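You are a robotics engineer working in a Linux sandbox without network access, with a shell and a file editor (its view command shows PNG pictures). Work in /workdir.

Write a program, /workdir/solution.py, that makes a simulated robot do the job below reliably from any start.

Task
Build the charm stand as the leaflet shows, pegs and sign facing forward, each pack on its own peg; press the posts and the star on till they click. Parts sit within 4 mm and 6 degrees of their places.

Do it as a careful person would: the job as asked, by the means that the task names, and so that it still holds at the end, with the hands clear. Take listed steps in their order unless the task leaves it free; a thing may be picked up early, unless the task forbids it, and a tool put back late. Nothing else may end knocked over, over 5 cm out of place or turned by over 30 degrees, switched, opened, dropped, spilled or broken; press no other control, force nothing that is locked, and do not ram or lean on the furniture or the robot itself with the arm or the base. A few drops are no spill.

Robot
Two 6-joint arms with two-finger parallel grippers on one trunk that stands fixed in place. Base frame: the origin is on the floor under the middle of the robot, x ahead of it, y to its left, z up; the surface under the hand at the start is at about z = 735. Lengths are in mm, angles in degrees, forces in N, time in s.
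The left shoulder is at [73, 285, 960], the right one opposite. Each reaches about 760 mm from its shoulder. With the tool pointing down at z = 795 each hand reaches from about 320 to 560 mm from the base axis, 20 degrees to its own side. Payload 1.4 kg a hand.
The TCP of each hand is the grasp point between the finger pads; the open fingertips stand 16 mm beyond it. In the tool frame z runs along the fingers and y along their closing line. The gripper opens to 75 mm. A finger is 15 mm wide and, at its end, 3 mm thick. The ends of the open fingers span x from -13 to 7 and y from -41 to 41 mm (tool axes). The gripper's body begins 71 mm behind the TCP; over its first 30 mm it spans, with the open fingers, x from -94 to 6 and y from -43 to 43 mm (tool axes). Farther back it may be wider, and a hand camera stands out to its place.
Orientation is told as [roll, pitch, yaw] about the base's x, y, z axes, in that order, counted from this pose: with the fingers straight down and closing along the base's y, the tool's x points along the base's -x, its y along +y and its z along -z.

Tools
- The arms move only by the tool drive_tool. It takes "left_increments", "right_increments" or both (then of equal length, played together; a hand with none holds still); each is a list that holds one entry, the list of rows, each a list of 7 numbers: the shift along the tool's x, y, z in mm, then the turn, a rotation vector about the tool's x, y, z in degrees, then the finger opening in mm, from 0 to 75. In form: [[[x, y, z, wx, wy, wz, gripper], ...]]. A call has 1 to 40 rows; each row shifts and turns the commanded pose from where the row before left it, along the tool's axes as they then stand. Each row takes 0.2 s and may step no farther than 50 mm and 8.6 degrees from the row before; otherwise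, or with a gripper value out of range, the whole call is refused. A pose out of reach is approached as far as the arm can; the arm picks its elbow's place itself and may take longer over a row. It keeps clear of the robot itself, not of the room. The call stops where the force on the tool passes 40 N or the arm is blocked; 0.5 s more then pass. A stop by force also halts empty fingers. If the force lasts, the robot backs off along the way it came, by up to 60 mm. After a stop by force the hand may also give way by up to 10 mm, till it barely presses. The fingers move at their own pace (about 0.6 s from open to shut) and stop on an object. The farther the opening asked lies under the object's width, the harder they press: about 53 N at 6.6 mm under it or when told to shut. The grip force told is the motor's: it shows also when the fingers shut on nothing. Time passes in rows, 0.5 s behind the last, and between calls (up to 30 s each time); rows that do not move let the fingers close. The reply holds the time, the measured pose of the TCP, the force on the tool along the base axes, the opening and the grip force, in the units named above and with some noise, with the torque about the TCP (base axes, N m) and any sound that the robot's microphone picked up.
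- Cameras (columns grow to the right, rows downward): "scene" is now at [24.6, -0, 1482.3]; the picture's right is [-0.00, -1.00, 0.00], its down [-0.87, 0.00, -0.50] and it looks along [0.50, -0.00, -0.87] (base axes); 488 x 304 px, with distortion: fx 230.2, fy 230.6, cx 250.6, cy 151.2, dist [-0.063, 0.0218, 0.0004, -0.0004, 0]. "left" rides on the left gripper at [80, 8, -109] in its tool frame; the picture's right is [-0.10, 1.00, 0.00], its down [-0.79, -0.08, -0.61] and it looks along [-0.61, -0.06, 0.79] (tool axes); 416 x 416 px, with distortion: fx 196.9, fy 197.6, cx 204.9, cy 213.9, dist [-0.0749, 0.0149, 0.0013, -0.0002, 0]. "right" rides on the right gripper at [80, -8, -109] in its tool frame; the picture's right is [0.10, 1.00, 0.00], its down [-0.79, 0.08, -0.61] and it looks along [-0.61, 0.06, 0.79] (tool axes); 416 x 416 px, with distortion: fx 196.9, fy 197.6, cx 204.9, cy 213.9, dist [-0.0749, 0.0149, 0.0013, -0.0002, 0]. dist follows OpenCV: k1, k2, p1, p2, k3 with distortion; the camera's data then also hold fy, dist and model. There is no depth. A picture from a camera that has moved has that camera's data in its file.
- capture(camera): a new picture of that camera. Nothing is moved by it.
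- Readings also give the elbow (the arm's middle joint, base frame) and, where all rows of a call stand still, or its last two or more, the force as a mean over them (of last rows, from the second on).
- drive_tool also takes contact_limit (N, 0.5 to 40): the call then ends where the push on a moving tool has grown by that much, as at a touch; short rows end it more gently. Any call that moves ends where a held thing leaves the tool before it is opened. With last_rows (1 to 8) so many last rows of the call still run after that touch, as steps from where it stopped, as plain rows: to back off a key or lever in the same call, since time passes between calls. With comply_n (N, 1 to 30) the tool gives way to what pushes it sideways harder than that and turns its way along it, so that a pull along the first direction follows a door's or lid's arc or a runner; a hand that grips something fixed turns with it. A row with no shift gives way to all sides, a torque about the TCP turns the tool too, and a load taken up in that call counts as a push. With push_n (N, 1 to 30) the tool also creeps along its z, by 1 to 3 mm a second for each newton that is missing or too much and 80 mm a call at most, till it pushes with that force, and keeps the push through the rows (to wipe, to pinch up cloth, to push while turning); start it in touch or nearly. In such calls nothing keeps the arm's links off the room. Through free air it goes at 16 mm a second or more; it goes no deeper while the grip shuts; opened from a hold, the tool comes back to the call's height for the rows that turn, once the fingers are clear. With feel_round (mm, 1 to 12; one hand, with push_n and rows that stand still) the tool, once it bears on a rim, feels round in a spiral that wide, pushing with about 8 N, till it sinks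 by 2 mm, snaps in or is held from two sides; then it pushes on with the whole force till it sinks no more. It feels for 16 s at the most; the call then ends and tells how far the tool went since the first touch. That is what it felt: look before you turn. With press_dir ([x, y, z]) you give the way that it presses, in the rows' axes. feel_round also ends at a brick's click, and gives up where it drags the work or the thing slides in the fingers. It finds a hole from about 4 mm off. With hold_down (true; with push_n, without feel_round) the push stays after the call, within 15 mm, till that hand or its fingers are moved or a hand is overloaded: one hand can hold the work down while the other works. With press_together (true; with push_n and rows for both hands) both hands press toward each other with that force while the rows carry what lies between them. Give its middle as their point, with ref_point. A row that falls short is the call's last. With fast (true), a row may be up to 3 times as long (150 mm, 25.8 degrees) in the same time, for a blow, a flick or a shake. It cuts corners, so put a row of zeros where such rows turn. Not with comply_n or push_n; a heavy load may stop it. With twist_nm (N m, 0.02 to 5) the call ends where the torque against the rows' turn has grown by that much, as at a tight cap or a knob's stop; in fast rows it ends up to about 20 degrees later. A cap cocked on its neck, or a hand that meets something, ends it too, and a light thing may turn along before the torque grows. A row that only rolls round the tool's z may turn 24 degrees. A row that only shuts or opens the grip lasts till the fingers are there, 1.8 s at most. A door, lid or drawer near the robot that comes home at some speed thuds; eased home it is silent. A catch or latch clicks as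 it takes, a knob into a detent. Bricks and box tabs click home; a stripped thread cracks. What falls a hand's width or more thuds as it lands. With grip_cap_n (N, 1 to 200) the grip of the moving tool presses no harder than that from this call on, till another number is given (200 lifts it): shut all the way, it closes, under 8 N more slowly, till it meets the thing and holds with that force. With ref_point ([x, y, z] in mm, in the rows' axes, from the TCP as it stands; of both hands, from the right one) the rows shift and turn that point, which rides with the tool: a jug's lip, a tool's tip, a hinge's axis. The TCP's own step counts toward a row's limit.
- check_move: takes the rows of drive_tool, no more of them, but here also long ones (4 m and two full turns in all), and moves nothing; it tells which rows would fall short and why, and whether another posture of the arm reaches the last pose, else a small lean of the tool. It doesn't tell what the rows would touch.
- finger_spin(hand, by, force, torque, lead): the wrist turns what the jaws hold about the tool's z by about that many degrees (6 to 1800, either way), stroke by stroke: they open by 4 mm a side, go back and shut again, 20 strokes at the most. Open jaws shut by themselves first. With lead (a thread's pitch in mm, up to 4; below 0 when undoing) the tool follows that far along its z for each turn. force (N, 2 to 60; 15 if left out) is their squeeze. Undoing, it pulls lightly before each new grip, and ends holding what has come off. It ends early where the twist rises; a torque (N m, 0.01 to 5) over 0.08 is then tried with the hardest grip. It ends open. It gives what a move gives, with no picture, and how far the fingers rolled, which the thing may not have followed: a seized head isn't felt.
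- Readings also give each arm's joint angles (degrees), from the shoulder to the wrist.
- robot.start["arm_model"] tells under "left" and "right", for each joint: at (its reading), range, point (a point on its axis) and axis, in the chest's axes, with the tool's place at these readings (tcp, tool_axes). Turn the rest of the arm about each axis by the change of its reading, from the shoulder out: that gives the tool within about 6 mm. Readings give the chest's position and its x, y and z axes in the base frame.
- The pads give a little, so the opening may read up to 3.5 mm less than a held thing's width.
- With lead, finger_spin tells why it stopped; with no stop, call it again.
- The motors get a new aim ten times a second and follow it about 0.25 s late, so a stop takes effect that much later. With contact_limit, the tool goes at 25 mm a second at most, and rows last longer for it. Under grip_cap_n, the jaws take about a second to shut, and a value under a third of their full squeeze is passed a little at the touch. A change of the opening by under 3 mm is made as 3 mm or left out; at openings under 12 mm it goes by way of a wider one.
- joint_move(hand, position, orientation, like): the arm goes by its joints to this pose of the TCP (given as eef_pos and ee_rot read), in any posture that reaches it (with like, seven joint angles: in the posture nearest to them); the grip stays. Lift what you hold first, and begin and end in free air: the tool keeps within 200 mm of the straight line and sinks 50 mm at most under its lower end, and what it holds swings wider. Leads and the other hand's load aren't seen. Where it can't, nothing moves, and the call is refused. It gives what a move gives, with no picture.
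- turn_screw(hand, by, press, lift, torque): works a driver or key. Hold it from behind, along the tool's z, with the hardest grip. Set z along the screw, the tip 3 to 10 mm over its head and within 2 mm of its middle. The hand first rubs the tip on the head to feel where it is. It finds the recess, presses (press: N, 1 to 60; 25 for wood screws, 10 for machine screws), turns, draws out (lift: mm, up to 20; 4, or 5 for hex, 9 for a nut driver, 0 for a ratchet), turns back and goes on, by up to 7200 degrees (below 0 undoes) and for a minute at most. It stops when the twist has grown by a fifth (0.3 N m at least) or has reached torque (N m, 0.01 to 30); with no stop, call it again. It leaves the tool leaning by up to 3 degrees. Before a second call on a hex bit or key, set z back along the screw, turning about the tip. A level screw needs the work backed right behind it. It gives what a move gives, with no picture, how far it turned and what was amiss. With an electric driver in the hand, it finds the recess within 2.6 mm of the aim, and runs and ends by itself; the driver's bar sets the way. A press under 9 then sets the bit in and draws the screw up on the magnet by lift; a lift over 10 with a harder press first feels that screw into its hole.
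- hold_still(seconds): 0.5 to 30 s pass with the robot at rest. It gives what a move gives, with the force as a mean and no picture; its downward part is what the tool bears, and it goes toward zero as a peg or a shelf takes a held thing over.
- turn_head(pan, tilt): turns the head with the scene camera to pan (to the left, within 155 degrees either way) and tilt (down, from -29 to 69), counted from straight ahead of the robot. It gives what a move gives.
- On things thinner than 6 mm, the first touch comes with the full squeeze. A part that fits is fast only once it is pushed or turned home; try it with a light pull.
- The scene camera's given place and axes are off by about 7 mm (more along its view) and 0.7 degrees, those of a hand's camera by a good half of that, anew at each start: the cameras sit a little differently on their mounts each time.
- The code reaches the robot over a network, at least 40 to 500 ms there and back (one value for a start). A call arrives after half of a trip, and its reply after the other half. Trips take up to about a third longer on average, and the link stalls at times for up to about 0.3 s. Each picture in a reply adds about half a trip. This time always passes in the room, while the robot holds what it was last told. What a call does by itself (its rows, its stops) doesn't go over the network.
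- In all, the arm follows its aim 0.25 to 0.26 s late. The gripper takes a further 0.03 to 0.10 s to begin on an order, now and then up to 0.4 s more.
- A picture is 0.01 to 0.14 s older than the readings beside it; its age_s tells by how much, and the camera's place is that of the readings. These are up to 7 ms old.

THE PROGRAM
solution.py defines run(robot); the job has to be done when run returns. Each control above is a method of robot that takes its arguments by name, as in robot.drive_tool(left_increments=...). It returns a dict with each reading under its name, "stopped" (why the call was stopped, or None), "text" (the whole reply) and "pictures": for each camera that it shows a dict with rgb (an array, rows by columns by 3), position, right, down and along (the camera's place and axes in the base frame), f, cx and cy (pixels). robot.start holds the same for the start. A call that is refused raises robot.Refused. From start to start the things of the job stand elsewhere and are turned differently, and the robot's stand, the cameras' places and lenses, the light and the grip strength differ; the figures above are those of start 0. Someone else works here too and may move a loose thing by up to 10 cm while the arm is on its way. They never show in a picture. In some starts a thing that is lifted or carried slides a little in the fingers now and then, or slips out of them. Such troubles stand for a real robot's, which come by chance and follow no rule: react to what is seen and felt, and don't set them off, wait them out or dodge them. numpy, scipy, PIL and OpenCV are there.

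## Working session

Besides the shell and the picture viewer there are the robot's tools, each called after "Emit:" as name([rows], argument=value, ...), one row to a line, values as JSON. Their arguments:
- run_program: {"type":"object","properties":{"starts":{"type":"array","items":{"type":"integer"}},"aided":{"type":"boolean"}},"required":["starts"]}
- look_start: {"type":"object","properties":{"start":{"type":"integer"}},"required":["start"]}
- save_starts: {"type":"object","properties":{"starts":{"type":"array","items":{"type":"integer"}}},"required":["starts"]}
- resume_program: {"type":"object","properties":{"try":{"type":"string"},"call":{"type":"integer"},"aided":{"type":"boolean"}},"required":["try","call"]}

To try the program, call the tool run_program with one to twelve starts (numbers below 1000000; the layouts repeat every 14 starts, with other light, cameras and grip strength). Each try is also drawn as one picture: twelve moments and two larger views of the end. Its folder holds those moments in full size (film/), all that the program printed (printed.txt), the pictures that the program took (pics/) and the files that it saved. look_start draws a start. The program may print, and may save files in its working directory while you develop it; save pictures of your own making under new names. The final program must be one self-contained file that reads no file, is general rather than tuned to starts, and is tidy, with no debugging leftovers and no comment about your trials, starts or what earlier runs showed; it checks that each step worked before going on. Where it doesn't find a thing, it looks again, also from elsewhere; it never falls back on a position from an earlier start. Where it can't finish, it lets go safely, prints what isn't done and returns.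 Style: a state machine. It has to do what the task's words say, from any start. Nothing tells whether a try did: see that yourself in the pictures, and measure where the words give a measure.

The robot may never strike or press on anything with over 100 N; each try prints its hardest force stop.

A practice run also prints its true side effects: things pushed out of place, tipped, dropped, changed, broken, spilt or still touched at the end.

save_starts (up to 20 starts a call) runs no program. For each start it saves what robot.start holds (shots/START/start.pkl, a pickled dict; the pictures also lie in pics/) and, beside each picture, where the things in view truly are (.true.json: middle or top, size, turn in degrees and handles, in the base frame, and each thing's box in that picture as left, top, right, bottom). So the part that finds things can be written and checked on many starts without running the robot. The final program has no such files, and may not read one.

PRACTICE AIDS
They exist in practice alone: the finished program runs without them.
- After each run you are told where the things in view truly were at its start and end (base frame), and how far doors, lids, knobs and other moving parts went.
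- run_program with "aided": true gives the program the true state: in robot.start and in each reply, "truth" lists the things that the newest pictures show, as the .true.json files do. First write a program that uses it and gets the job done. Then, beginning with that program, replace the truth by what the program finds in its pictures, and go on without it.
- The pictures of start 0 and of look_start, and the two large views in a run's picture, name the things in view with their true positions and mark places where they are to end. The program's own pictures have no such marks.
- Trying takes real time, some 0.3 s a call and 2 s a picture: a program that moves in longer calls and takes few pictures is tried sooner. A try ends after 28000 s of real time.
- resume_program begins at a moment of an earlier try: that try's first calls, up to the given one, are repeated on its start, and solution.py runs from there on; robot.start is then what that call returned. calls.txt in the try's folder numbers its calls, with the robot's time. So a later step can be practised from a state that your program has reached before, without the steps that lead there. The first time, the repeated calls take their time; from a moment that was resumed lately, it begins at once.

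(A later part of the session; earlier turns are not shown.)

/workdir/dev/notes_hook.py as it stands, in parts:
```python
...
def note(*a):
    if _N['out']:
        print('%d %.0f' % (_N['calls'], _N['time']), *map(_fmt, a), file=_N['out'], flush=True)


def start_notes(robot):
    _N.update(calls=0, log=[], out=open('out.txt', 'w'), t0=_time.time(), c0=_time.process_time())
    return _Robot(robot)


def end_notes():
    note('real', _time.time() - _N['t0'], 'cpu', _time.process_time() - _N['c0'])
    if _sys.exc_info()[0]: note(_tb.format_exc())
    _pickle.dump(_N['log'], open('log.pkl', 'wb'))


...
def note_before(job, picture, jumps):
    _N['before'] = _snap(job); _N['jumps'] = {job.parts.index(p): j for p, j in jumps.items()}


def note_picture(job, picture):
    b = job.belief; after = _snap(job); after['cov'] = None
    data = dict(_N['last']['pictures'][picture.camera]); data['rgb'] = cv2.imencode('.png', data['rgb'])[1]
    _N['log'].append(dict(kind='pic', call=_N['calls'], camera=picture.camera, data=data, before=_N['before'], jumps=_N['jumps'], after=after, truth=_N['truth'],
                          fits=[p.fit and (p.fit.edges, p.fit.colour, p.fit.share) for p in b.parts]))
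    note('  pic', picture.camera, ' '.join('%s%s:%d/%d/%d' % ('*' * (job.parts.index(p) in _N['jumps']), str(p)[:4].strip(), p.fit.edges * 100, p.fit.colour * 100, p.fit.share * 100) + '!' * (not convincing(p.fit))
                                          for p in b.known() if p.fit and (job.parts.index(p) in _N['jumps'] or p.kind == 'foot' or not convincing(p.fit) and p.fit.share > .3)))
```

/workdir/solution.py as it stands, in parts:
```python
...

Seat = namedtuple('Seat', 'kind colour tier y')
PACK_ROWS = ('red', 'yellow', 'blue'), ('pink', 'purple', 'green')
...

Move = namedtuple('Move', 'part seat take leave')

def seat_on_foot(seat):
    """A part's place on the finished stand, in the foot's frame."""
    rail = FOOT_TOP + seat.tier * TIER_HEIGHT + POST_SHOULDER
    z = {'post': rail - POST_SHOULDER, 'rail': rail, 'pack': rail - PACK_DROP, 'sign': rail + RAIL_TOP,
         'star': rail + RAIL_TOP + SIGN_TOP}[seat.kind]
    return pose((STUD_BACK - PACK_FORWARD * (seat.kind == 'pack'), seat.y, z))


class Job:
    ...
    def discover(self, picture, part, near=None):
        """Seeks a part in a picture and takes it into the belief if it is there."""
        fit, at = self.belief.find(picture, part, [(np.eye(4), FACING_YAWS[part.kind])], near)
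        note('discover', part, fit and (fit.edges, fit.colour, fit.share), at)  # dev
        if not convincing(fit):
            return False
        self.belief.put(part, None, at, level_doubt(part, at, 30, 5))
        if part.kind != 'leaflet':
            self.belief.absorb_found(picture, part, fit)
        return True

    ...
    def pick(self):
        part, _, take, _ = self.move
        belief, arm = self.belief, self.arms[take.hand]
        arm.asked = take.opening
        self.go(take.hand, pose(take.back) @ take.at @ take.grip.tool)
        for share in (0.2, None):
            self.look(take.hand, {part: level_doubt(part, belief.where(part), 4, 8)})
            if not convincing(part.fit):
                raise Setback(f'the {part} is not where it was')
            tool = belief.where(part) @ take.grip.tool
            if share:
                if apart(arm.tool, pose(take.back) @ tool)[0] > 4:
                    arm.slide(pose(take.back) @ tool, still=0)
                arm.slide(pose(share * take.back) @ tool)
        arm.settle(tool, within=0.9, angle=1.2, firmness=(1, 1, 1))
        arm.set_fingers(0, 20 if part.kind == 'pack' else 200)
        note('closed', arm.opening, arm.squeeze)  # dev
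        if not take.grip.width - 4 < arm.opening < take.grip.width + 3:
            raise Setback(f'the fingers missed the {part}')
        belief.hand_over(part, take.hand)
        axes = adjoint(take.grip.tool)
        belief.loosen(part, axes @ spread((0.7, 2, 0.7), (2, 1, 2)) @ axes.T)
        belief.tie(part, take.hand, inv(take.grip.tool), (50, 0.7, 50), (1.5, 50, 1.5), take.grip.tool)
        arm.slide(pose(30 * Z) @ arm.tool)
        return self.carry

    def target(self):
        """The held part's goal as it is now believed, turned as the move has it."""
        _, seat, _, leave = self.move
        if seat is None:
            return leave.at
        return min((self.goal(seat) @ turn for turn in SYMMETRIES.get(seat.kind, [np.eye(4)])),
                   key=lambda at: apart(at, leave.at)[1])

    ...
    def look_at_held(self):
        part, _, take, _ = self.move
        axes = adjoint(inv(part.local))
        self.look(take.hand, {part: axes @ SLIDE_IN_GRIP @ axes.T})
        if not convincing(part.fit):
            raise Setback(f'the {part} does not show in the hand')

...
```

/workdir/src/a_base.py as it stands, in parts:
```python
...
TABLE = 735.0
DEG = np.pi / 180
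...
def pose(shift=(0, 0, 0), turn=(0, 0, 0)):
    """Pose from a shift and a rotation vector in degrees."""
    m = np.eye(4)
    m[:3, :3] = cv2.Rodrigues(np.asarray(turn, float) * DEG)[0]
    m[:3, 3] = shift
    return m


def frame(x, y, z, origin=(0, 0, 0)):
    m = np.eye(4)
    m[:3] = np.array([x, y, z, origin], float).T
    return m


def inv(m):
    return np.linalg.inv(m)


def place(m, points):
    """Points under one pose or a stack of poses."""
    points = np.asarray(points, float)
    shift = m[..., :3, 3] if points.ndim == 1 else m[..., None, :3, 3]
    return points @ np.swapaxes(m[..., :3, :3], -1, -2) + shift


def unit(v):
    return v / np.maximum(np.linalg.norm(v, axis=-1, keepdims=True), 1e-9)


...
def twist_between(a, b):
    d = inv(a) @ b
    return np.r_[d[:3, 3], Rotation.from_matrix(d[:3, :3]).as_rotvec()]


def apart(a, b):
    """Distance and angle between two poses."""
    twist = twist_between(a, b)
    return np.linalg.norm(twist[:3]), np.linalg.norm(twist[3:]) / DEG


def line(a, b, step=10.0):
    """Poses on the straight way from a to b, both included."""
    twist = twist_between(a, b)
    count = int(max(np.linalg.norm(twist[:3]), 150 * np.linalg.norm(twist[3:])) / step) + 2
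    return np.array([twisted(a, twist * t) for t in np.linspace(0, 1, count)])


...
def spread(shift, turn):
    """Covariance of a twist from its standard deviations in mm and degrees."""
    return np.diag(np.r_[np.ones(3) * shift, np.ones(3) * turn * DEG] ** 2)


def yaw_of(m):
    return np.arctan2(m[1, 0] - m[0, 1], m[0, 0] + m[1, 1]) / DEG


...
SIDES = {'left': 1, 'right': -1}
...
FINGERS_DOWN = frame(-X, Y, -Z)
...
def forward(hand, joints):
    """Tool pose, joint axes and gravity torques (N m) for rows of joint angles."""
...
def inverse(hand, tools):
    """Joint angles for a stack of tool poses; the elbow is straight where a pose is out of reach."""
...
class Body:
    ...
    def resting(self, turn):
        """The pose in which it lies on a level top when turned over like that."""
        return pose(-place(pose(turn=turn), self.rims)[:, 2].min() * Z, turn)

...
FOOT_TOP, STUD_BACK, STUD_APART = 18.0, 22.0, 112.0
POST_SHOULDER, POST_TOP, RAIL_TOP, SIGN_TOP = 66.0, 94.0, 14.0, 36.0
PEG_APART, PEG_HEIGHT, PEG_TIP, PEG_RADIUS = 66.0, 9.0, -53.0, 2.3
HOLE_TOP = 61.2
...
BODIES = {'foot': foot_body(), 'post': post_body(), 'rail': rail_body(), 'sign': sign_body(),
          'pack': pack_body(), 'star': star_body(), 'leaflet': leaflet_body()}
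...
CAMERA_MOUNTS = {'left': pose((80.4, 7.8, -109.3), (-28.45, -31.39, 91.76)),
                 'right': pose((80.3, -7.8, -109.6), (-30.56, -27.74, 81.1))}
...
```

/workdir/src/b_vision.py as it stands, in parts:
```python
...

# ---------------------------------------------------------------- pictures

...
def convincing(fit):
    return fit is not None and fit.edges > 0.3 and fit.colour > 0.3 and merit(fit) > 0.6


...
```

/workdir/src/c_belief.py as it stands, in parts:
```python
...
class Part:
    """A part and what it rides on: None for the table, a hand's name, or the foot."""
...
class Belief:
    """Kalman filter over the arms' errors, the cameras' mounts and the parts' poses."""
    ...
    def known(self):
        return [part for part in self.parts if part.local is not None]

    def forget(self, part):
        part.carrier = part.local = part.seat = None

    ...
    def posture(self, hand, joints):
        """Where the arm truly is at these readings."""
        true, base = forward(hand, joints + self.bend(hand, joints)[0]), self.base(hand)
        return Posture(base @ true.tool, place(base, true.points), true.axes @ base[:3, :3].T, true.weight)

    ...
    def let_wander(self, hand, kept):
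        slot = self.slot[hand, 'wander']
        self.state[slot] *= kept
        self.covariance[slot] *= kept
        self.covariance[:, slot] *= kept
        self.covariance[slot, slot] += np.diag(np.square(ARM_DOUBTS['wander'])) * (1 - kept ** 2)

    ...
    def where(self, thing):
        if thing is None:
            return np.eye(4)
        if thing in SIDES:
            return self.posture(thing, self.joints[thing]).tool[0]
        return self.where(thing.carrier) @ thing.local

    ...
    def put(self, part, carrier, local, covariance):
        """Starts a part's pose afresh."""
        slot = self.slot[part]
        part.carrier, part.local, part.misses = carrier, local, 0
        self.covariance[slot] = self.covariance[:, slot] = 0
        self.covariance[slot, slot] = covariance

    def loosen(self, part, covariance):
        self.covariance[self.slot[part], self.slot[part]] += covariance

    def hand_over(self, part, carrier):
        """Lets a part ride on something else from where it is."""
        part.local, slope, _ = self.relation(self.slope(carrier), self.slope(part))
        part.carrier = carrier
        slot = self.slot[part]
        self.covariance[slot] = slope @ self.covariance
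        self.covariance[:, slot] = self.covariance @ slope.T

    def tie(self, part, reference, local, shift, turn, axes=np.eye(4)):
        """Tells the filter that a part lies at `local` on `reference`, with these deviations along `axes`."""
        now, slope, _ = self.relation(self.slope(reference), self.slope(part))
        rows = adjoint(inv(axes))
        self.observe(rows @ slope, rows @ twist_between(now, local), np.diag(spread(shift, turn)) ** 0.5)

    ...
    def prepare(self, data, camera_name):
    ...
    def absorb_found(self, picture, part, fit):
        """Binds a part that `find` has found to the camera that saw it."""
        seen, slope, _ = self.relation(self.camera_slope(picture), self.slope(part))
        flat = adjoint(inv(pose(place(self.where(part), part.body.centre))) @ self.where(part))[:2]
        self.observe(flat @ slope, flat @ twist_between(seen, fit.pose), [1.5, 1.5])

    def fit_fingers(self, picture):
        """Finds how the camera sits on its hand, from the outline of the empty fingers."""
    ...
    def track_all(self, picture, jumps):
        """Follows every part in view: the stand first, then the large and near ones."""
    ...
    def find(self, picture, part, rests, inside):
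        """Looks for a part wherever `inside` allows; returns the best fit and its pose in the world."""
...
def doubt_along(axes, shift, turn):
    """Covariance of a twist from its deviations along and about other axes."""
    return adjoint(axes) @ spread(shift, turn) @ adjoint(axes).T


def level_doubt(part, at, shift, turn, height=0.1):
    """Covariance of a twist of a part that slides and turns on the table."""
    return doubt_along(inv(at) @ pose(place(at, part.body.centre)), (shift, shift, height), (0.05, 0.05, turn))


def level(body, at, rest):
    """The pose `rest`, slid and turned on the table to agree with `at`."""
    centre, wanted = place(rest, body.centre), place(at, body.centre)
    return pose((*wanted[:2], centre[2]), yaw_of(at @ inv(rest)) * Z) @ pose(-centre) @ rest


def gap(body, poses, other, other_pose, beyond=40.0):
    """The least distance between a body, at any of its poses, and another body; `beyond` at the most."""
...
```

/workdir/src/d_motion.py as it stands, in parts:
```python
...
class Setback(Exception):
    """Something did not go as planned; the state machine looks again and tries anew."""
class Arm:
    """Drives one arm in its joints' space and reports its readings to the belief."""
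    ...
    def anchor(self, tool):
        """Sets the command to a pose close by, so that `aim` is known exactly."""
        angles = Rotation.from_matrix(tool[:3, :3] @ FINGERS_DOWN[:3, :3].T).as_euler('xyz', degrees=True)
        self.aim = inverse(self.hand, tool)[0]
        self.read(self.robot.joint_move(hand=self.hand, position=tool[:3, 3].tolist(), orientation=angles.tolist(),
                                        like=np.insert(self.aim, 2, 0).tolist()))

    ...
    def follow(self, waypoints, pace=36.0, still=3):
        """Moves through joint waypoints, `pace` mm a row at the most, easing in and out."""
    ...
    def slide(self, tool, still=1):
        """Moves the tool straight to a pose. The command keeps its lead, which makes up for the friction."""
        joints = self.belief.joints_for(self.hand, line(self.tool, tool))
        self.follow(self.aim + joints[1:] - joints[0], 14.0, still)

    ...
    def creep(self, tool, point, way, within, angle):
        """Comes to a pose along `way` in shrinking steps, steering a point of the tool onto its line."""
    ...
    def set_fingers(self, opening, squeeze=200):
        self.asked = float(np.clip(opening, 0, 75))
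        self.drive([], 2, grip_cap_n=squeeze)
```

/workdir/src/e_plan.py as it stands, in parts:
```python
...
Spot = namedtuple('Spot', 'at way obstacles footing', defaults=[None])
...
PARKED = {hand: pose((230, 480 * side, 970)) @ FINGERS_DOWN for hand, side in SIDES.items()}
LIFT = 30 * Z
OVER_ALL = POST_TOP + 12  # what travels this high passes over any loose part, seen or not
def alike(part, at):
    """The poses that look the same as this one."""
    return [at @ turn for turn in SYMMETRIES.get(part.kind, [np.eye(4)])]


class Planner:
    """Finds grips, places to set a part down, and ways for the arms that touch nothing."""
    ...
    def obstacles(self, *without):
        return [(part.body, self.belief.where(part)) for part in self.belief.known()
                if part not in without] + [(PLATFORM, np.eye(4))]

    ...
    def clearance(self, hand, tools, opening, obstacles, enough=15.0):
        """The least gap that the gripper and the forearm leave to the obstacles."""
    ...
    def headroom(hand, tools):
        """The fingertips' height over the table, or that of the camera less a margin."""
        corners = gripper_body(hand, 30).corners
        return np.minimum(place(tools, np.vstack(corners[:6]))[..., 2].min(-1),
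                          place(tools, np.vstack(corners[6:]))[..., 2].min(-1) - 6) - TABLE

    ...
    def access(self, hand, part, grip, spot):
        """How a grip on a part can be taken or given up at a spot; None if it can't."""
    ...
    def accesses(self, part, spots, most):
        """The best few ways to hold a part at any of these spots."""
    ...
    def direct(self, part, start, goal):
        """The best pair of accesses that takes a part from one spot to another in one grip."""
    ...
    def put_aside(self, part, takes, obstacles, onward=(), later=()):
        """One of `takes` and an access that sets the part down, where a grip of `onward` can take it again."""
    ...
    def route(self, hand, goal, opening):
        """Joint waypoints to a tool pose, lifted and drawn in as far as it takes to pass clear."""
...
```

```bash
cd /workdir && grep -o "[a-z*]*:[0-9]*/[0-9]*/[0-9]*!" runs/011_start12/out.txt | head -80 | tr '\n' ' '; cp src/f_job.py tmp/f_job_old.py
cat > src/f_job.py <<'EOF'
from e_plan import *  # dev


# ---------------------------------------------------------------- the stand

Seat = namedtuple('Seat', 'kind colour tier y')
PACK_ROWS = ('red', 'yellow', 'blue'), ('pink', 'purple', 'green')
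STEPS = [step for tier, row in enumerate(PACK_ROWS) for step in (
    [Seat('post', 'wood', tier, y) for y in (STUD_APART, -STUD_APART)],
    [Seat('rail', 'white', tier, 0)],
    [Seat('pack', colour, tier, y) for colour, y in zip(row, (PEG_APART, 0, -PEG_APART))])]
STEPS += [[Seat('sign', 'teal', 1, 0)], [Seat('star', 'gold', 1, 0)]]
SEATS = [seat for step in STEPS for seat in step]

PACK_FORWARD, PACK_DROP = 30.5, HOLE_TOP - PEG_RADIUS * 2 ** 0.5 - PEG_HEIGHT
PACK_LIFT = 4.5  # this high over its hanging place, a pack has the peg in the middle of its hole

# How a part goes on: how far it slides, the points that have to meet, the angle kept, and how well it then sits.
Joint = namedtuple('Joint', 'depth points angle play')
HOLES = np.array([(0, STUD_APART, 0), (0, -STUD_APART, 0)])
JOINTS = {'post': Joint(14, np.zeros((1, 3)), 1.0, spread(0.15, 0.1)),
          'rail': Joint(28, HOLES, 0.3, spread(0.4, (0.1, 2, 0.15))),
          'pack': Joint(-PEG_TIP - PACK_FORWARD, np.array([(PACK_DROP + PEG_HEIGHT - PACK_LIFT) * Z]), 1.5, spread(1.5, 1.5)),
          'sign': Joint(14, HOLES, 0.3, spread(0.4, (0.1, 1, 0.15))),
          'star': Joint(8, np.zeros((1, 3)), 1.0, spread(0.3, (0.3, 0.3, 2)))}

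FACING_YAWS = {'foot': range(-40, 41, 8), 'leaflet': range(-30, 31, 6), 'sign': range(-88, 89, 8),
               'rail': range(-88, 89, 8), 'pack': range(-90, 90, 15), 'post': range(-45, 45, 15),
               'star': range(-90, 90, 30)}
TOPPLES = {'post': [90 * Y], 'pack': [90 * Y, -90 * Y, 90 * X, -90 * X], 'rail': [180 * X, 90 * Y],
           'sign': [90 * Y, -90 * Y], 'star': [103 * Y]}
SWEEP = [np.array((x, y, TABLE)) for x in (380, 580) for y in (0, -200, 200, -420, 420)]


def seat_on_foot(seat):
    """A part's place on the finished stand, in the foot's frame."""
    rail = FOOT_TOP + seat.tier * (POST_SHOULDER + RAIL_TOP) + POST_SHOULDER
    z = {'post': rail - POST_SHOULDER, 'rail': rail, 'pack': rail - PACK_DROP, 'sign': rail + RAIL_TOP,
         'star': rail + RAIL_TOP + SIGN_TOP}[seat.kind]
    return pose((STUD_BACK - PACK_FORWARD * (seat.kind == 'pack'), seat.y, z))


def takes(seat, part):
    return (seat.kind, seat.colour) == (part.kind, part.colour)


def last_step(part):
    return max(index for index, step in enumerate(STEPS) if any(takes(seat, part) for seat in step))


def describe(seat):
    side = {1: 'left ', 0: '', -1: 'right '}[int(np.sign(seat.y))]
    name = {'pack': f'{seat.colour} pack', 'sign': 'sign', 'star': 'star'}
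    return name.get(seat.kind, f'{("lower", "upper")[seat.tier]} {side}{seat.kind}')


# ---------------------------------------------------------------- the job

Move = namedtuple('Move', 'part seat take leave')
MOST_SETBACKS, MOST_MOVES = 16, 70
DOWN = -Z


class Job:
    """The state machine: each state is a method that returns the next one."""

    def __init__(self, robot):
        self.robot = robot
        self.foot = Part('foot', 'wood')
        order = ['sign', 'rail', 'pack', 'post', 'star']
        self.parts = [self.foot, Part('leaflet', 'white')] + sorted(
            (Part(seat.kind, seat.colour) for seat in SEATS), key=lambda part: order.index(part.kind))
        self.belief = Belief(self.parts)
        self.planner = Planner(self.belief)
        self.arms = {hand: Arm(robot, self.belief, hand) for hand in SIDES}
        self.move = self.escape = None
        self.hints, self.within_reach = {}, set()
        self.setbacks = self.moves = 0

    @property
    def built(self):
        return {part.seat: part for part in self.parts if part.seat}

    @property
    def arm(self):
        return self.arms[self.move.take.hand]

    def missing(self):
        return [part for part in self.parts if part.local is None and part.kind != 'leaflet']

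    # -- looking

    def slid(self, part, shift, turn):
        return {part: level_doubt(part, self.belief.where(part), shift, turn)} if part.local is not None else {}

    def look(self, camera, jumps=None, fingers=False):
        """Takes a picture and follows the parts in it; one that has left its place is sought near by, or lost."""
        belief = self.belief
        picture = belief.prepare(self.robot.capture(camera=camera)['pictures'][camera], camera)
        note_before(self, picture, jumps or {})  # dev
        if fingers:
            belief.fit_fingers(picture)
        belief.track_all(picture, jumps or {})
        note_picture(self, picture)  # dev
        for part in belief.known():
            if part.gone and part.carrier not in SIDES and (part.carrier is None or part.kind == 'pack'):
                if not self.seek(picture, part, belief.middle(part)) and part is not self.foot:
                    self.lose(part)
        return picture

    def lose(self, part):
        note('LOST', part)  # dev
        self.hints[part] = self.belief.middle(part)
        self.belief.forget(part)

    def seek(self, picture, part, near=None, toppled=False):
        """Seeks a part in a picture and takes it into the belief if it is there."""
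        def inside(points):
            on_table = (points[:, 0] > 150) & (points[:, 0] < 900) & (abs(points[:, 1]) < 660)
            return on_table if near is None else on_table & (np.linalg.norm((points - near)[:, :2], axis=1) < 170)

        rests = [(np.eye(4), FACING_YAWS[part.kind])]
        if toppled:
            step = FACING_YAWS[part.kind].step
            rests += [(part.body.resting(turn), range(0, 360, step)) for turn in TOPPLES.get(part.kind, [])]
        fit, at = self.belief.find(picture, part, rests, inside)
        note('seek', part, fit and (fit.edges, fit.colour, fit.share), at)  # dev
        if not convincing(fit) or fit.edges < 0.55:
            return False
        self.belief.put(part, None, at, level_doubt(part, at, 30, 5))
        if part.kind != 'leaflet':
            self.belief.absorb_found(picture, part, fit)
        part.seat, part.fit = None, fit
        self.within_reach = set() if part is self.foot else self.within_reach - {part}
        return True

    def look_at_work(self):
        """Finds the held part in the fingers, where it may have slid, and the stand, which may have been pushed."""
        part, _, take, _ = self.move
        for shift, turn in ((4, 6), (12, 25)):
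            in_grip = doubt_along(inv(part.local), (shift, 0.5, shift), (turn / 5, turn, turn / 5))
            self.look(take.hand, {part: in_grip, **self.slid(self.foot, 10, 4)})
            if convincing(part.fit):
                return
        raise Setback(f'the {part} does not show in the hand')

    # -- going places

    def go(self, hand, tool, short=0):
        """Takes a hand to a pose, or till it is `short` of it, with the other hand out of the way."""
        arm = self.arms[hand]
        self.park(other_hand(hand))
        path = self.planner.route(hand, tool, max(arm.asked, arm.opening))
        if short:
            path = refined(np.vstack([arm.joints, path]))
            far = np.linalg.norm(self.belief.posture(hand, path).tool[:, :3, 3] - tool[:3, 3], axis=1) > short
            path = path[1:np.flatnonzero(np.r_[True, far])[-1]]
        if len(path):
            arm.follow(path)

    def park(self, hand):
        arm = self.arms[hand]
        if abs(arm.joints - inverse(hand, PARKED[hand])[0]).max() > 12:
            arm.follow(self.planner.route(hand, PARKED[hand], arm.opening))
        if arm.adrift:
            arm.anchor()

    def view(self, hand, target, pitch, yaw, distance=320):
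        """Takes a hand to where its camera sees a point past the fingers; tells whether there was such a place."""
        options = sorted(itertools.product((0, 12, -12, 25, 38), (0, 20, -20, 40, -40), (0, 70)),
                         key=lambda option: abs(option[0]) + abs(option[1]) / 2 + option[2] / 5)
        for more_pitch, more_yaw, farther in options:
            turn = pose(target, (yaw + more_yaw) * Z) @ pose(turn=-(pitch + more_pitch) * Y) @ FINGERS_DOWN
            tool = turn @ pose(-CAMERA_MOUNTS[hand][:3, 3] - unit(np.array([-0.3, 0, 0.95])) * (distance + farther))
            if (self.planner.room(hand, tool)[0] > 6 and self.planner.headroom(hand, tool) > OVER_ALL - 20
                    and self.planner.clearance(hand, tool[None], 75, self.planner.obstacles(), 45) >= 45):
                self.arms[hand].asked = 75
                self.go(hand, tool)
                return True
        return False

    # -- places

    def goal(self, seat):
        """Where a part is to go: by the part that it hangs or sits on, or else by the foot."""
        mate = {'pack': Seat('rail', 'white', seat.tier, 0), 'star': Seat('sign', 'teal', 1, 0)}.get(seat.kind)
        if mate not in self.built:
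            return self.belief.where(self.foot) @ seat_on_foot(seat)
        at = self.belief.where(self.built[mate]) @ inv(seat_on_foot(mate)) @ seat_on_foot(seat)
        if seat.kind == 'pack':
            peg = (PACK_DROP + PEG_HEIGHT) * Z
            return pose(place(at, peg) - peg, yaw_of(at) * Z)
        return at

    def way(self, kind):
        """The straight way by which a part leaves its seat."""
        if kind == 'pack':
            return PACK_LIFT * Z - (JOINTS[kind].depth + 20) * self.belief.where(self.foot)[:3, 0]
        return (JOINTS[kind].depth + 18) * Z

    def spot_of(self, part):
        at = self.belief.where(part)
        on_seat = any(takes(seat, part) and apart(seat_on_foot(seat), part.local)[0] < 30 for seat in SEATS)
        return Spot(at, self.way(part.kind) if part.carrier and on_seat else LIFT, self.planner.obstacles(part))

    def spot_for(self, seat, part):
        footing = self.belief.where(self.foot) if seat.kind in ('post', 'star') else None
        return Spot(self.goal(seat), self.way(seat.kind), self.planner.obstacles(part), footing)

    def obstacles_at(self, index, part):
        """What will stand round a part when the step of that number comes."""
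        foot = self.belief.where(self.foot)
        used = [other for other in self.belief.known() if other.loose and last_step(other) < index]
        return self.planner.obstacles(part, *used) + [(BODIES[seat.kind], foot @ seat_on_foot(seat))
                                                      for step in STEPS[:index] for seat in step if seat not in self.built]

    def target(self):
        """The held part's goal as it is now believed, turned as the move has it."""
        part, seat, _, leave = self.move
        return min(alike(part, self.goal(seat)), key=lambda at: apart(at, leave.at)[1]) if seat else leave.at

    def tool_for(self, offset):
        return pose(offset) @ self.target() @ inv(self.move.part.local)

    def misfit(self):
        """From the held part's goal to the part, at each point where they have to meet."""
        part = self.move.part
        points = JOINTS[part.kind].points
        return place(self.belief.where(part), points) - place(self.target(), points)

    # -- choosing a move

    def shut_in(self, part):
        """Whether the growing stand will keep the hands from a part."""
        if part not in self.within_reach:
            near = gap(part.body, self.belief.where(part), self.foot.body, self.belief.where(self.foot), 150) < 150
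            spot = self.spot_of(part)._replace(obstacles=self.obstacles_at(last_step(part), part))
            if near and not any(take.cost < 5 for take in self.planner.accesses(part, [spot], 3)):
                return True
            self.within_reach.add(part)
        return False

    def relay(self, part, seat, index):
        later = self.obstacles_at(index, part)
        plan = self.planner.relay(part, self.spot_of(part), self.spot_for(seat, part)._replace(obstacles=later), later)
        return plan and Move(part, None, *plan)

    def rescues(self, pairs, index):
        """Moves that bring out parts of later steps while the stand is still low."""
        for part in self.belief.known():
            if part.loose and last_step(part) > index and all(part is not wanted for _, wanted in pairs) and self.shut_in(part):
                yield self.relay(part, next(seat for seat in STEPS[last_step(part)] if takes(seat, part)), last_step(part))

    def seatings(self, pairs, index):
        for seat, part in pairs:
            plan = self.planner.direct(part, self.spot_of(part), self.spot_for(seat, part))
            yield plan and Move(part, seat, *plan)

    def relays(self, pairs, index):
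        return (self.relay(part, seat, index) for seat, part in pairs)

    def clearings(self, pairs, index):
        """Moves that take away a part that stands in the way."""
        for (seat, part), other in itertools.product(pairs, self.belief.known()):
            spots = [self.spot_of(part), self.spot_for(seat, part)]
            if other.loose and other is not part and any(
                    gap(part.body, spot.at, other.body, self.belief.where(other), 120) < 120 for spot in spots):
                start = self.spot_of(other)
                room = [(KEEP_OUT, pose(spot.at[:3, 3])) for spot in spots] + self.obstacles_at(len(STEPS), other)
                plan = self.planner.put_aside(other, self.planner.accesses(other, [start], 6), start.obstacles, later=room)
                yield plan and Move(other, None, *plan)

    # -- states: finding things

    def begin(self):
        self.robot.turn_head(pan=0, tilt=55)
        for hand, arm in self.arms.items():
            arm.follow(inverse(hand, line(forward(hand, arm.joints).tool[0], PARKED[hand], 40)))
            arm.anchor()
        picture = self.look('scene')
        for part in self.parts:
            self.seek(picture, part)
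        note_picture(self, picture)  # dev
        return self.calibrate

    def calibrate(self):
        """Looks at the parts with each hand from several sides, which shows how the arms and cameras truly sit."""
        foot = self.belief.where(self.foot)[:3, 3] if self.foot.local is not None else SWEEP[0]
        for hand, side in SIDES.items():
            places = [self.belief.where(part)[:3, 3] for part in self.belief.known() if part.loose]
            middle = np.mean([at for at in places if side * (at[1] - foot[1]) > 0] or [foot], 0)
            for target, pitch, yaw in ((foot + 40 * side * Y, 20, -20 * side), ((foot + middle) / 2, 35, -40 * side),
                                       (middle, 15, -75 * side), (middle, 35, 10 * side)):
                if self.view(hand, target, pitch, yaw):
                    picture = self.look(hand, fingers=True)
                    for part in self.missing():
                        self.seek(picture, part)
        return self.choose

    def survey(self):
        """Looks over the table from the head, for whatever has moved or is missing."""
        for hand in SIDES:
            self.park(hand)
        picture = self.look('scene', self.slid(self.foot, 10, 4))
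        for part in self.missing():
            if self.seek(picture, part, toppled=True):
                self.hints[part] = self.belief.middle(part)
        return self.search

    def search(self):
        """Looks closely at where missing parts seem to be, and then all over the table."""
        for target in [*self.hints.values(), *SWEEP]:
            wanted = [part for part in self.parts if part in self.hints or part in self.missing()]
            hand = 'left' if target[1] > 0 else 'right'
            if wanted and (self.view(hand, target, 20, -20 * SIDES[hand], 280) or self.view(hand := other_hand(hand), target, 20, 0)):
                picture = self.look(hand)
                for part in wanted:
                    if self.seek(picture, part, target, toppled=True):
                        self.hints.pop(part, None)
        self.hints = {}
        if self.missing():
            self.setbacks += 4
        return self.plan

    def choose(self):
        self.move = self.escape = None
        return self.survey if self.hints or self.missing() and self.setbacks < MOST_SETBACKS else self.plan

    def plan(self):
        """Picks the next move: a part to its seat if that can be done, else one that makes it possible."""
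        index = next((index for index, step in enumerate(STEPS) if not set(step) <= set(self.built)), None)
        if index is None:
            return self.review
        self.moves += 1
        if self.foot.local is None or self.moves > MOST_MOVES:
            return self.finish
        seats = [seat for seat in STEPS[index] if seat not in self.built]
        pairs = [(seat, part) for seat in (seats[:1] if seats[0].kind == 'post' else seats)
                 for part in self.belief.known() if part.loose and takes(seat, part)]

        def cost(move):
            urgent = move.seat and (move.part.carrier or last_step(move.part) > index and self.shut_in(move.part))
            return move.take.cost + move.leave.cost - 10 * bool(urgent)

        for moves in (self.rescues, self.seatings, self.relays, self.clearings):
            self.move = min(filter(None, moves(pairs, index)), key=cost, default=None)
            if self.move:
                note('move', self.move.part, self.move.seat, self.move.take, self.move.leave)  # dev
                return self.reach
        return self.finish

    # -- states: one move

    def reach(self):
        """Brings the hand before the part, and looks twice on the way whether it still stands as planned."""
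        part, _, take, _ = self.move
        self.arm.asked = take.opening
        for short in (90, 0):
            self.go(take.hand, pose(take.back) @ self.belief.where(part) @ take.grip.tool, short)
            self.look(take.hand, self.slid(part, 4, 8))
            if self.hints:
                return self.choose
            distance, angle = min((apart(at, take.at) for at in alike(part, self.belief.where(part))), key=lambda d: d[1])
            if distance > 5 or angle > 6 or apart(self.belief.where(part), take.at)[1] > 45:
                return self.choose
        if not convincing(part.fit):
            self.hints[part] = self.belief.middle(part)
            raise Setback(f'the {part} does not show where it was')
        return self.grasp

    def grasp(self):
        part, _, take, _ = self.move
        belief, arm = self.belief, self.arm
        way, self.escape = self.spot_of(part).way, arm.tool
        arm.creep(belief.where(part) @ take.grip.tool, np.zeros(3), -unit(take.back), 1.0, 1.5)
        arm.set_fingers(0, 20 if part.kind == 'pack' else 200)
        note('closed', arm.opening)  # dev
        if not take.grip.width - 4 < arm.opening < take.grip.width + 3:
            self.hints[part] = belief.middle(part)
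            raise Setback(f'the fingers missed the {part}')
        belief.hand_over(part, take.hand)
        belief.loosen(part, doubt_along(take.grip.tool, (0.7, 2, 0.7), (2, 1, 2)))
        belief.tie(part, take.hand, inv(take.grip.tool), (50, 0.7, 50), (1.5, 50, 1.5), take.grip.tool)
        self.escape = pose(way) @ arm.tool
        arm.shift(way[2] * Z)
        if way[:2].any():
            arm.slide(self.escape)
        return self.carry

    def carry(self):
        """Takes the part to where its last straight way begins, and checks that the grip still suits the goal."""
        part, seat, take, leave = self.move
        self.escape = None
        self.go(take.hand, self.tool_for(self.way(part.kind) if seat else LIFT))
        self.escape = self.arm.tool
        self.belief.loosen(part, doubt_along(inv(part.local), (0.4, 0.2, 0.4), (0.3, 0.6, 0.3)))
        self.look_at_work()
        for planned, true in ((leave.grip.tool, inv(part.local)), (leave.at, self.target())):
            distance, angle = apart(planned, true)
            if distance > 6 or angle > 4:
                return self.rethink
        return self.set_down if seat is None else self.hang if part.kind == 'pack' else self.fit_on

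    def rethink(self):
        """Plans anew for the held part, with the grip as it truly is."""
        part, seat, take, _ = self.move
        take = take._replace(grip=take.grip._replace(tool=inv(part.local)))
        self.moves += 1
        leave = None
        if seat and self.moves < MOST_MOVES:
            spot = self.spot_for(seat, part)
            options = (self.planner.access(take.hand, part, take.grip, spot._replace(at=at)) for at in alike(part, spot.at))
            leave = min(filter(None, options), key=lambda access: access.cost, default=None)
        if leave is None:
            later = self.obstacles_at(last_step(part), part)
            plan = self.planner.put_aside(part, [take], self.planner.obstacles(part), later=later)
            if plan is None or self.moves > MOST_MOVES + 3:
                return self.abandon
            seat, leave = None, plan[1]
        self.move = Move(part, seat, take, leave)
        note('rethink', part, seat, leave)  # dev
        return self.carry

    def line_up(self, offset, way, within):
        """Brings the held part along `way` to its goal, shifted by `offset`, till a picture agrees."""
        part = self.move.part
        joint = JOINTS[part.kind]
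        for attempt in range(4):
            if attempt:
                self.arm.shift(-8 * way)
            self.arm.creep(self.tool_for(offset), place(part.local, joint.points.mean(0)), way, within / 2, joint.angle)
            self.look_at_work()
            miss = self.misfit() - offset
            aside = np.linalg.norm(miss - np.outer(miss @ way, way), axis=1).max()
            note('line_up', miss.ravel(), twist_between(self.target(), self.belief.where(part))[3:] / DEG)  # dev
            if aside < within * (1 + attempt / 4) and apart(self.target(), self.belief.where(part))[1] < 3:
                return
        raise Setback(f'the {part} does not line up')

    def lower(self, height, limit, step=3.0):
        """Lowers the held part straight, till it is that high over its goal or the hand bears `limit`."""
        arm = self.arm
        for _ in range(25):
            over = self.misfit()[:, 2].mean()
            note('lower', self.misfit().ravel(), arm.bearing - limit)  # dev
            if over < height + 0.5 or arm.bearing > limit or 'snap' in arm.heard:
                break
            arm.shift(-np.clip(over - height, 1.5, step) * Z)
        return self.misfit()[:, 2].mean()

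    def fit_on(self):
        """Lowers a post, a rail, the sign or the star onto what it fits."""
        part, arm = self.move.part, self.arm
        depth = JOINTS[part.kind].depth
        self.line_up((depth + 3.5) * Z, DOWN, 1.2)
        arm.heard, free = '', arm.bearing
        self.belief.loosen(self.foot, self.slid(self.foot, 1.5, 0.5)[self.foot])
        if self.lower(depth - 7 if part.kind in ('rail', 'sign') else 1, free + 8) > depth - 4:
            raise Setback(f'the {part} does not go on')
        if part.kind in ('rail', 'sign'):
            self.look_at_work()
            if self.misfit()[:, 2].max() > depth - 3:
                raise Setback(f'one end of the {part} does not go on')
            self.lower(0.5, free + 6)
        else:
            self.lower(-12, free + 28, 2.0)
            if 'snap' not in arm.heard:
                raise Setback(f'the {part} does not click')
        if arm.bearing > free + 6:
            arm.shift((arm.bearing - free) / 5 * Z)
            note('eased', self.misfit().ravel(), arm.bearing - free)  # dev
        return self.let_go

    def hang(self):
        """Threads a pack onto its peg and lowers it."""
        part, seat, _, _ = self.move
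        arm, depth = self.arm, JOINTS['pack'].depth
        peg = self.belief.where(self.built[Seat('rail', 'white', seat.tier, 0)])[:3, 0]
        hole = place(part.local, JOINTS['pack'].points[0])
        self.line_up(PACK_LIFT * Z - (depth + 5) * peg, peg, 1.4)
        stand = self.belief.where(self.foot)
        arm.creep(self.tool_for(PACK_LIFT * Z - 11 * peg), hole, peg, 1.2, 2.5, 5)
        self.belief.loosen(self.foot, self.slid(self.foot, 1.5, 0.5)[self.foot])
        self.look_at_work()
        note('threaded', self.misfit().ravel(), apart(stand, self.belief.where(self.foot)))  # dev
        if self.misfit()[0] @ peg < -depth + 5:
            raise Setback(f'the {part} is not on its peg')
        arm.creep(self.tool_for(2 * Z), place(part.local, JOINTS['pack'].points[0]), peg, 1.2, 2.5, 5)
        note('hung', self.misfit().ravel())  # dev
        return self.let_go

    def set_down(self):
        part, arm = self.move.part, self.arm
        arm.creep(self.tool_for(4 * Z), part.local[:3, 3], DOWN, 2.0, JOINTS[part.kind].angle + 0.3)
        arm.heard = ''
        self.lower(-0.5, arm.bearing + 4, 2.0)
        return self.let_go

    def let_go(self):
        part, seat, take, leave = self.move
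        belief, arm = self.belief, self.arm
        at, goal = belief.where(part), seat and self.goal(seat)
        arm.set_fingers(leave.opening)
        belief.let_wander(take.hand, 0.7)
        if seat:
            belief.put(part, self.foot, inv(belief.where(self.foot)) @ goal, JOINTS[part.kind].play + spread(0.5, 0.3))
            belief.loosen(self.foot, self.slid(self.foot, 2, 0.7)[self.foot])
            for other in self.built.values():
                if other.kind in ('rail', 'pack') and other.seat.tier == seat.tier - (part.kind == 'post'):
                    belief.loosen(other, JOINTS[other.kind].play / 2)
        else:
            at = level(part.body, at, leave.at)
            belief.put(part, None, at, level_doubt(part, at, 2, 3))
            self.within_reach.add(part)
        self.escape = pose(leave.back) @ arm.tool
        arm.slide(self.escape, 2)
        return self.check

    def check(self):
        """Looks whether the part sits where it was let go."""
        part, seat, take, _ = self.move
        self.look(take.hand, {part: spread(4, 5), **self.slid(self.foot, 10, 4)} if seat else self.slid(part, 5, 8))
        if part.local is not None and not convincing(part.fit):
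            self.lose(part)
        if seat and part.carrier is self.foot and self.sits(part, seat):
            part.seat = seat
            if part.kind == 'post':
                self.belief.tie(part, self.foot, seat_on_foot(seat), 0.15, 0.1)
        return self.choose

    def sits(self, part, seat):
        points = np.r_[JOINTS[part.kind].points, [part.body.centre]]
        miss = np.linalg.norm(place(part.local, points) - place(seat_on_foot(seat), points), axis=1).max()
        note('sits', part, miss, part.local[:3, 3] - seat_on_foot(seat)[:3, 3], twist_between(seat_on_foot(seat), part.local)[3:] / DEG)  # dev
        return miss < 3.7 and apart(part.local, seat_on_foot(seat))[1] < 5.5

    # -- states: troubles and the end

    def recover(self):
        """Backs out after a setback, and goes on with what is in the hand or looks over the table."""
        self.setbacks += 1
        if self.move is None:
            return self.survey if self.setbacks < MOST_SETBACKS else self.finish
        (part, seat, take, leave), arm = self.move, self.arm
        escape, self.escape = self.escape, None
        if part.carrier == take.hand and arm.opening < max(take.grip.width - 5, 0.3):
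            self.lose(part)
        holding = part.carrier == take.hand
        self.planner.failures.append((take.hand, (leave if holding else take).at @ take.grip.tool))
        if not holding:
            arm.set_fingers(take.opening)
        if escape is not None:
            arm.slide(escape)
        if not holding:
            self.move = None
            return self.survey if self.setbacks < MOST_SETBACKS else self.finish
        if arm.adrift:
            arm.anchor()
        if self.setbacks >= MOST_SETBACKS + 2 or part.misses > 3:
            return self.abandon
        if self.setbacks >= MOST_SETBACKS or self.planner.failed(take.hand, leave.at @ take.grip.tool) > 2:
            self.move = Move(part, None, take, leave)
        self.look_at_work()
        return self.rethink

    def abandon(self):
        """Lowers what the hand holds, where it is, till it touches, and lets go."""
        part, arm = self.move.part, self.arm
        start, free = arm.tool, arm.bearing
        for _ in range(50):
            lowest = place(self.belief.where(part), part.body.rims)[:, 2].min() - TABLE
            if arm.bearing > free + 7 or min(lowest, self.planner.headroom(arm.hand, arm.tool) - 3) < 1:
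                break
            arm.shift(-np.clip(lowest / 3, 2, 6) * Z)
        self.lose(part)
        arm.set_fingers(arm.opening + 16)
        arm.slide(start)
        return self.choose if self.setbacks < MOST_SETBACKS else self.finish

    def review(self):
        """Looks at the finished stand from the front; a part that is off its seat is put on again."""
        middle = place(self.belief.where(self.foot), (0, 0, 110))
        for hand, side in SIDES.items():
            if self.view(hand, middle, 35, -25 * side, 300):
                self.look(hand, {**{part: spread(3, 4) for part in self.built.values()}, **self.slid(self.foot, 10, 4)})
                break
        for seat, part in self.built.items():
            if not self.sits(part, seat) and part.kind == 'pack':
                part.seat = None
        return self.finish if len(self.built) == len(SEATS) else self.choose

    def finish(self):
        self.move = None
        for hand in SIDES:
            self.park(hand)

    def run(self):
        state = self.begin
        while state and self.setbacks < MOST_SETBACKS + 5:
            try:
                note('STATE', state.__name__)  # dev
                state = state()
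            except (Setback, self.robot.Refused) as setback:
                print(f'Setback: {setback}.')
                note('SETBACK', setback)  # dev
                self.setbacks += state == self.recover and self.move is None
                state = self.recover
        left = [describe(seat) for seat in SEATS if seat not in self.built or not self.sits(self.built[seat], seat)]
        print('Not done: ' + ', '.join(left) + '.' if left else 'The stand is built.')


def run(robot):
    robot = start_notes(robot)  # dev
    try:  # dev
        Job(robot).run()
    finally:  # dev
        end_notes()  # dev
EOF
```

```text
post:7/99/100! star:23/53/100! blue:66/0/42! post:19/100/45! rail:63/5/36! post:15/99/35! post:29/91/32! purp:23/91/41! post:29/94/95! post:11/53/40! purp:22/99/36! post:25/92/96! post:29/44/40! post:16/84/100! yell:55/14/60! post:12/0/33! foot:2/32/5! foot:1/65/5! foot:36/20/4! red:32/65/65! post:13/0/38! foot:35/44/6! *post:10/0/91! yell:31/53/94! purp:26/97/79! yell:31/41/94! purp:24/86/79! yell:31/53/94! purp:25/95/79! yell:31/46/94! purp:24/94/79! sign:28/41/53! purp:16/46/67! sign:29/49/48! yell:34/39/86! purp:2/15/53! sign:38/48/57! purp:24/82/100! post:8/33/53! foot:61/6/18! purp:43/0/54! gree:30/65/77! foot:57/20/19! pink:39/32/67! post:22/44/49! foot:38/25/41! yell:3/0/33! purp:93/0/37! post:35/34/54! star:26/59/52! post:11/28/55! post:22/96/33! sign:37/46/63! blue:46/31/98! post:11/35/52! post:17/97/33! sign:26/29/53! rail:17/99/46! yell:44/34/98! blue:41/18/98! post:11/37/79! post:41/41/31! post:11/91/31! sign:36/47/71! rail:19/98/69! yell:50/10/97! blue:39/0/97! post:9/19/75! post:37/32/31! post:16/94/34! rail:1/83/51! yell:51/23/88! post:12/93/70! rail:1/94/57! yell:44/27/87! post:3/92/65! sign:15/19/50! rail:26/100/43! rail:17/100/37!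 yell:35/24/87! 
```

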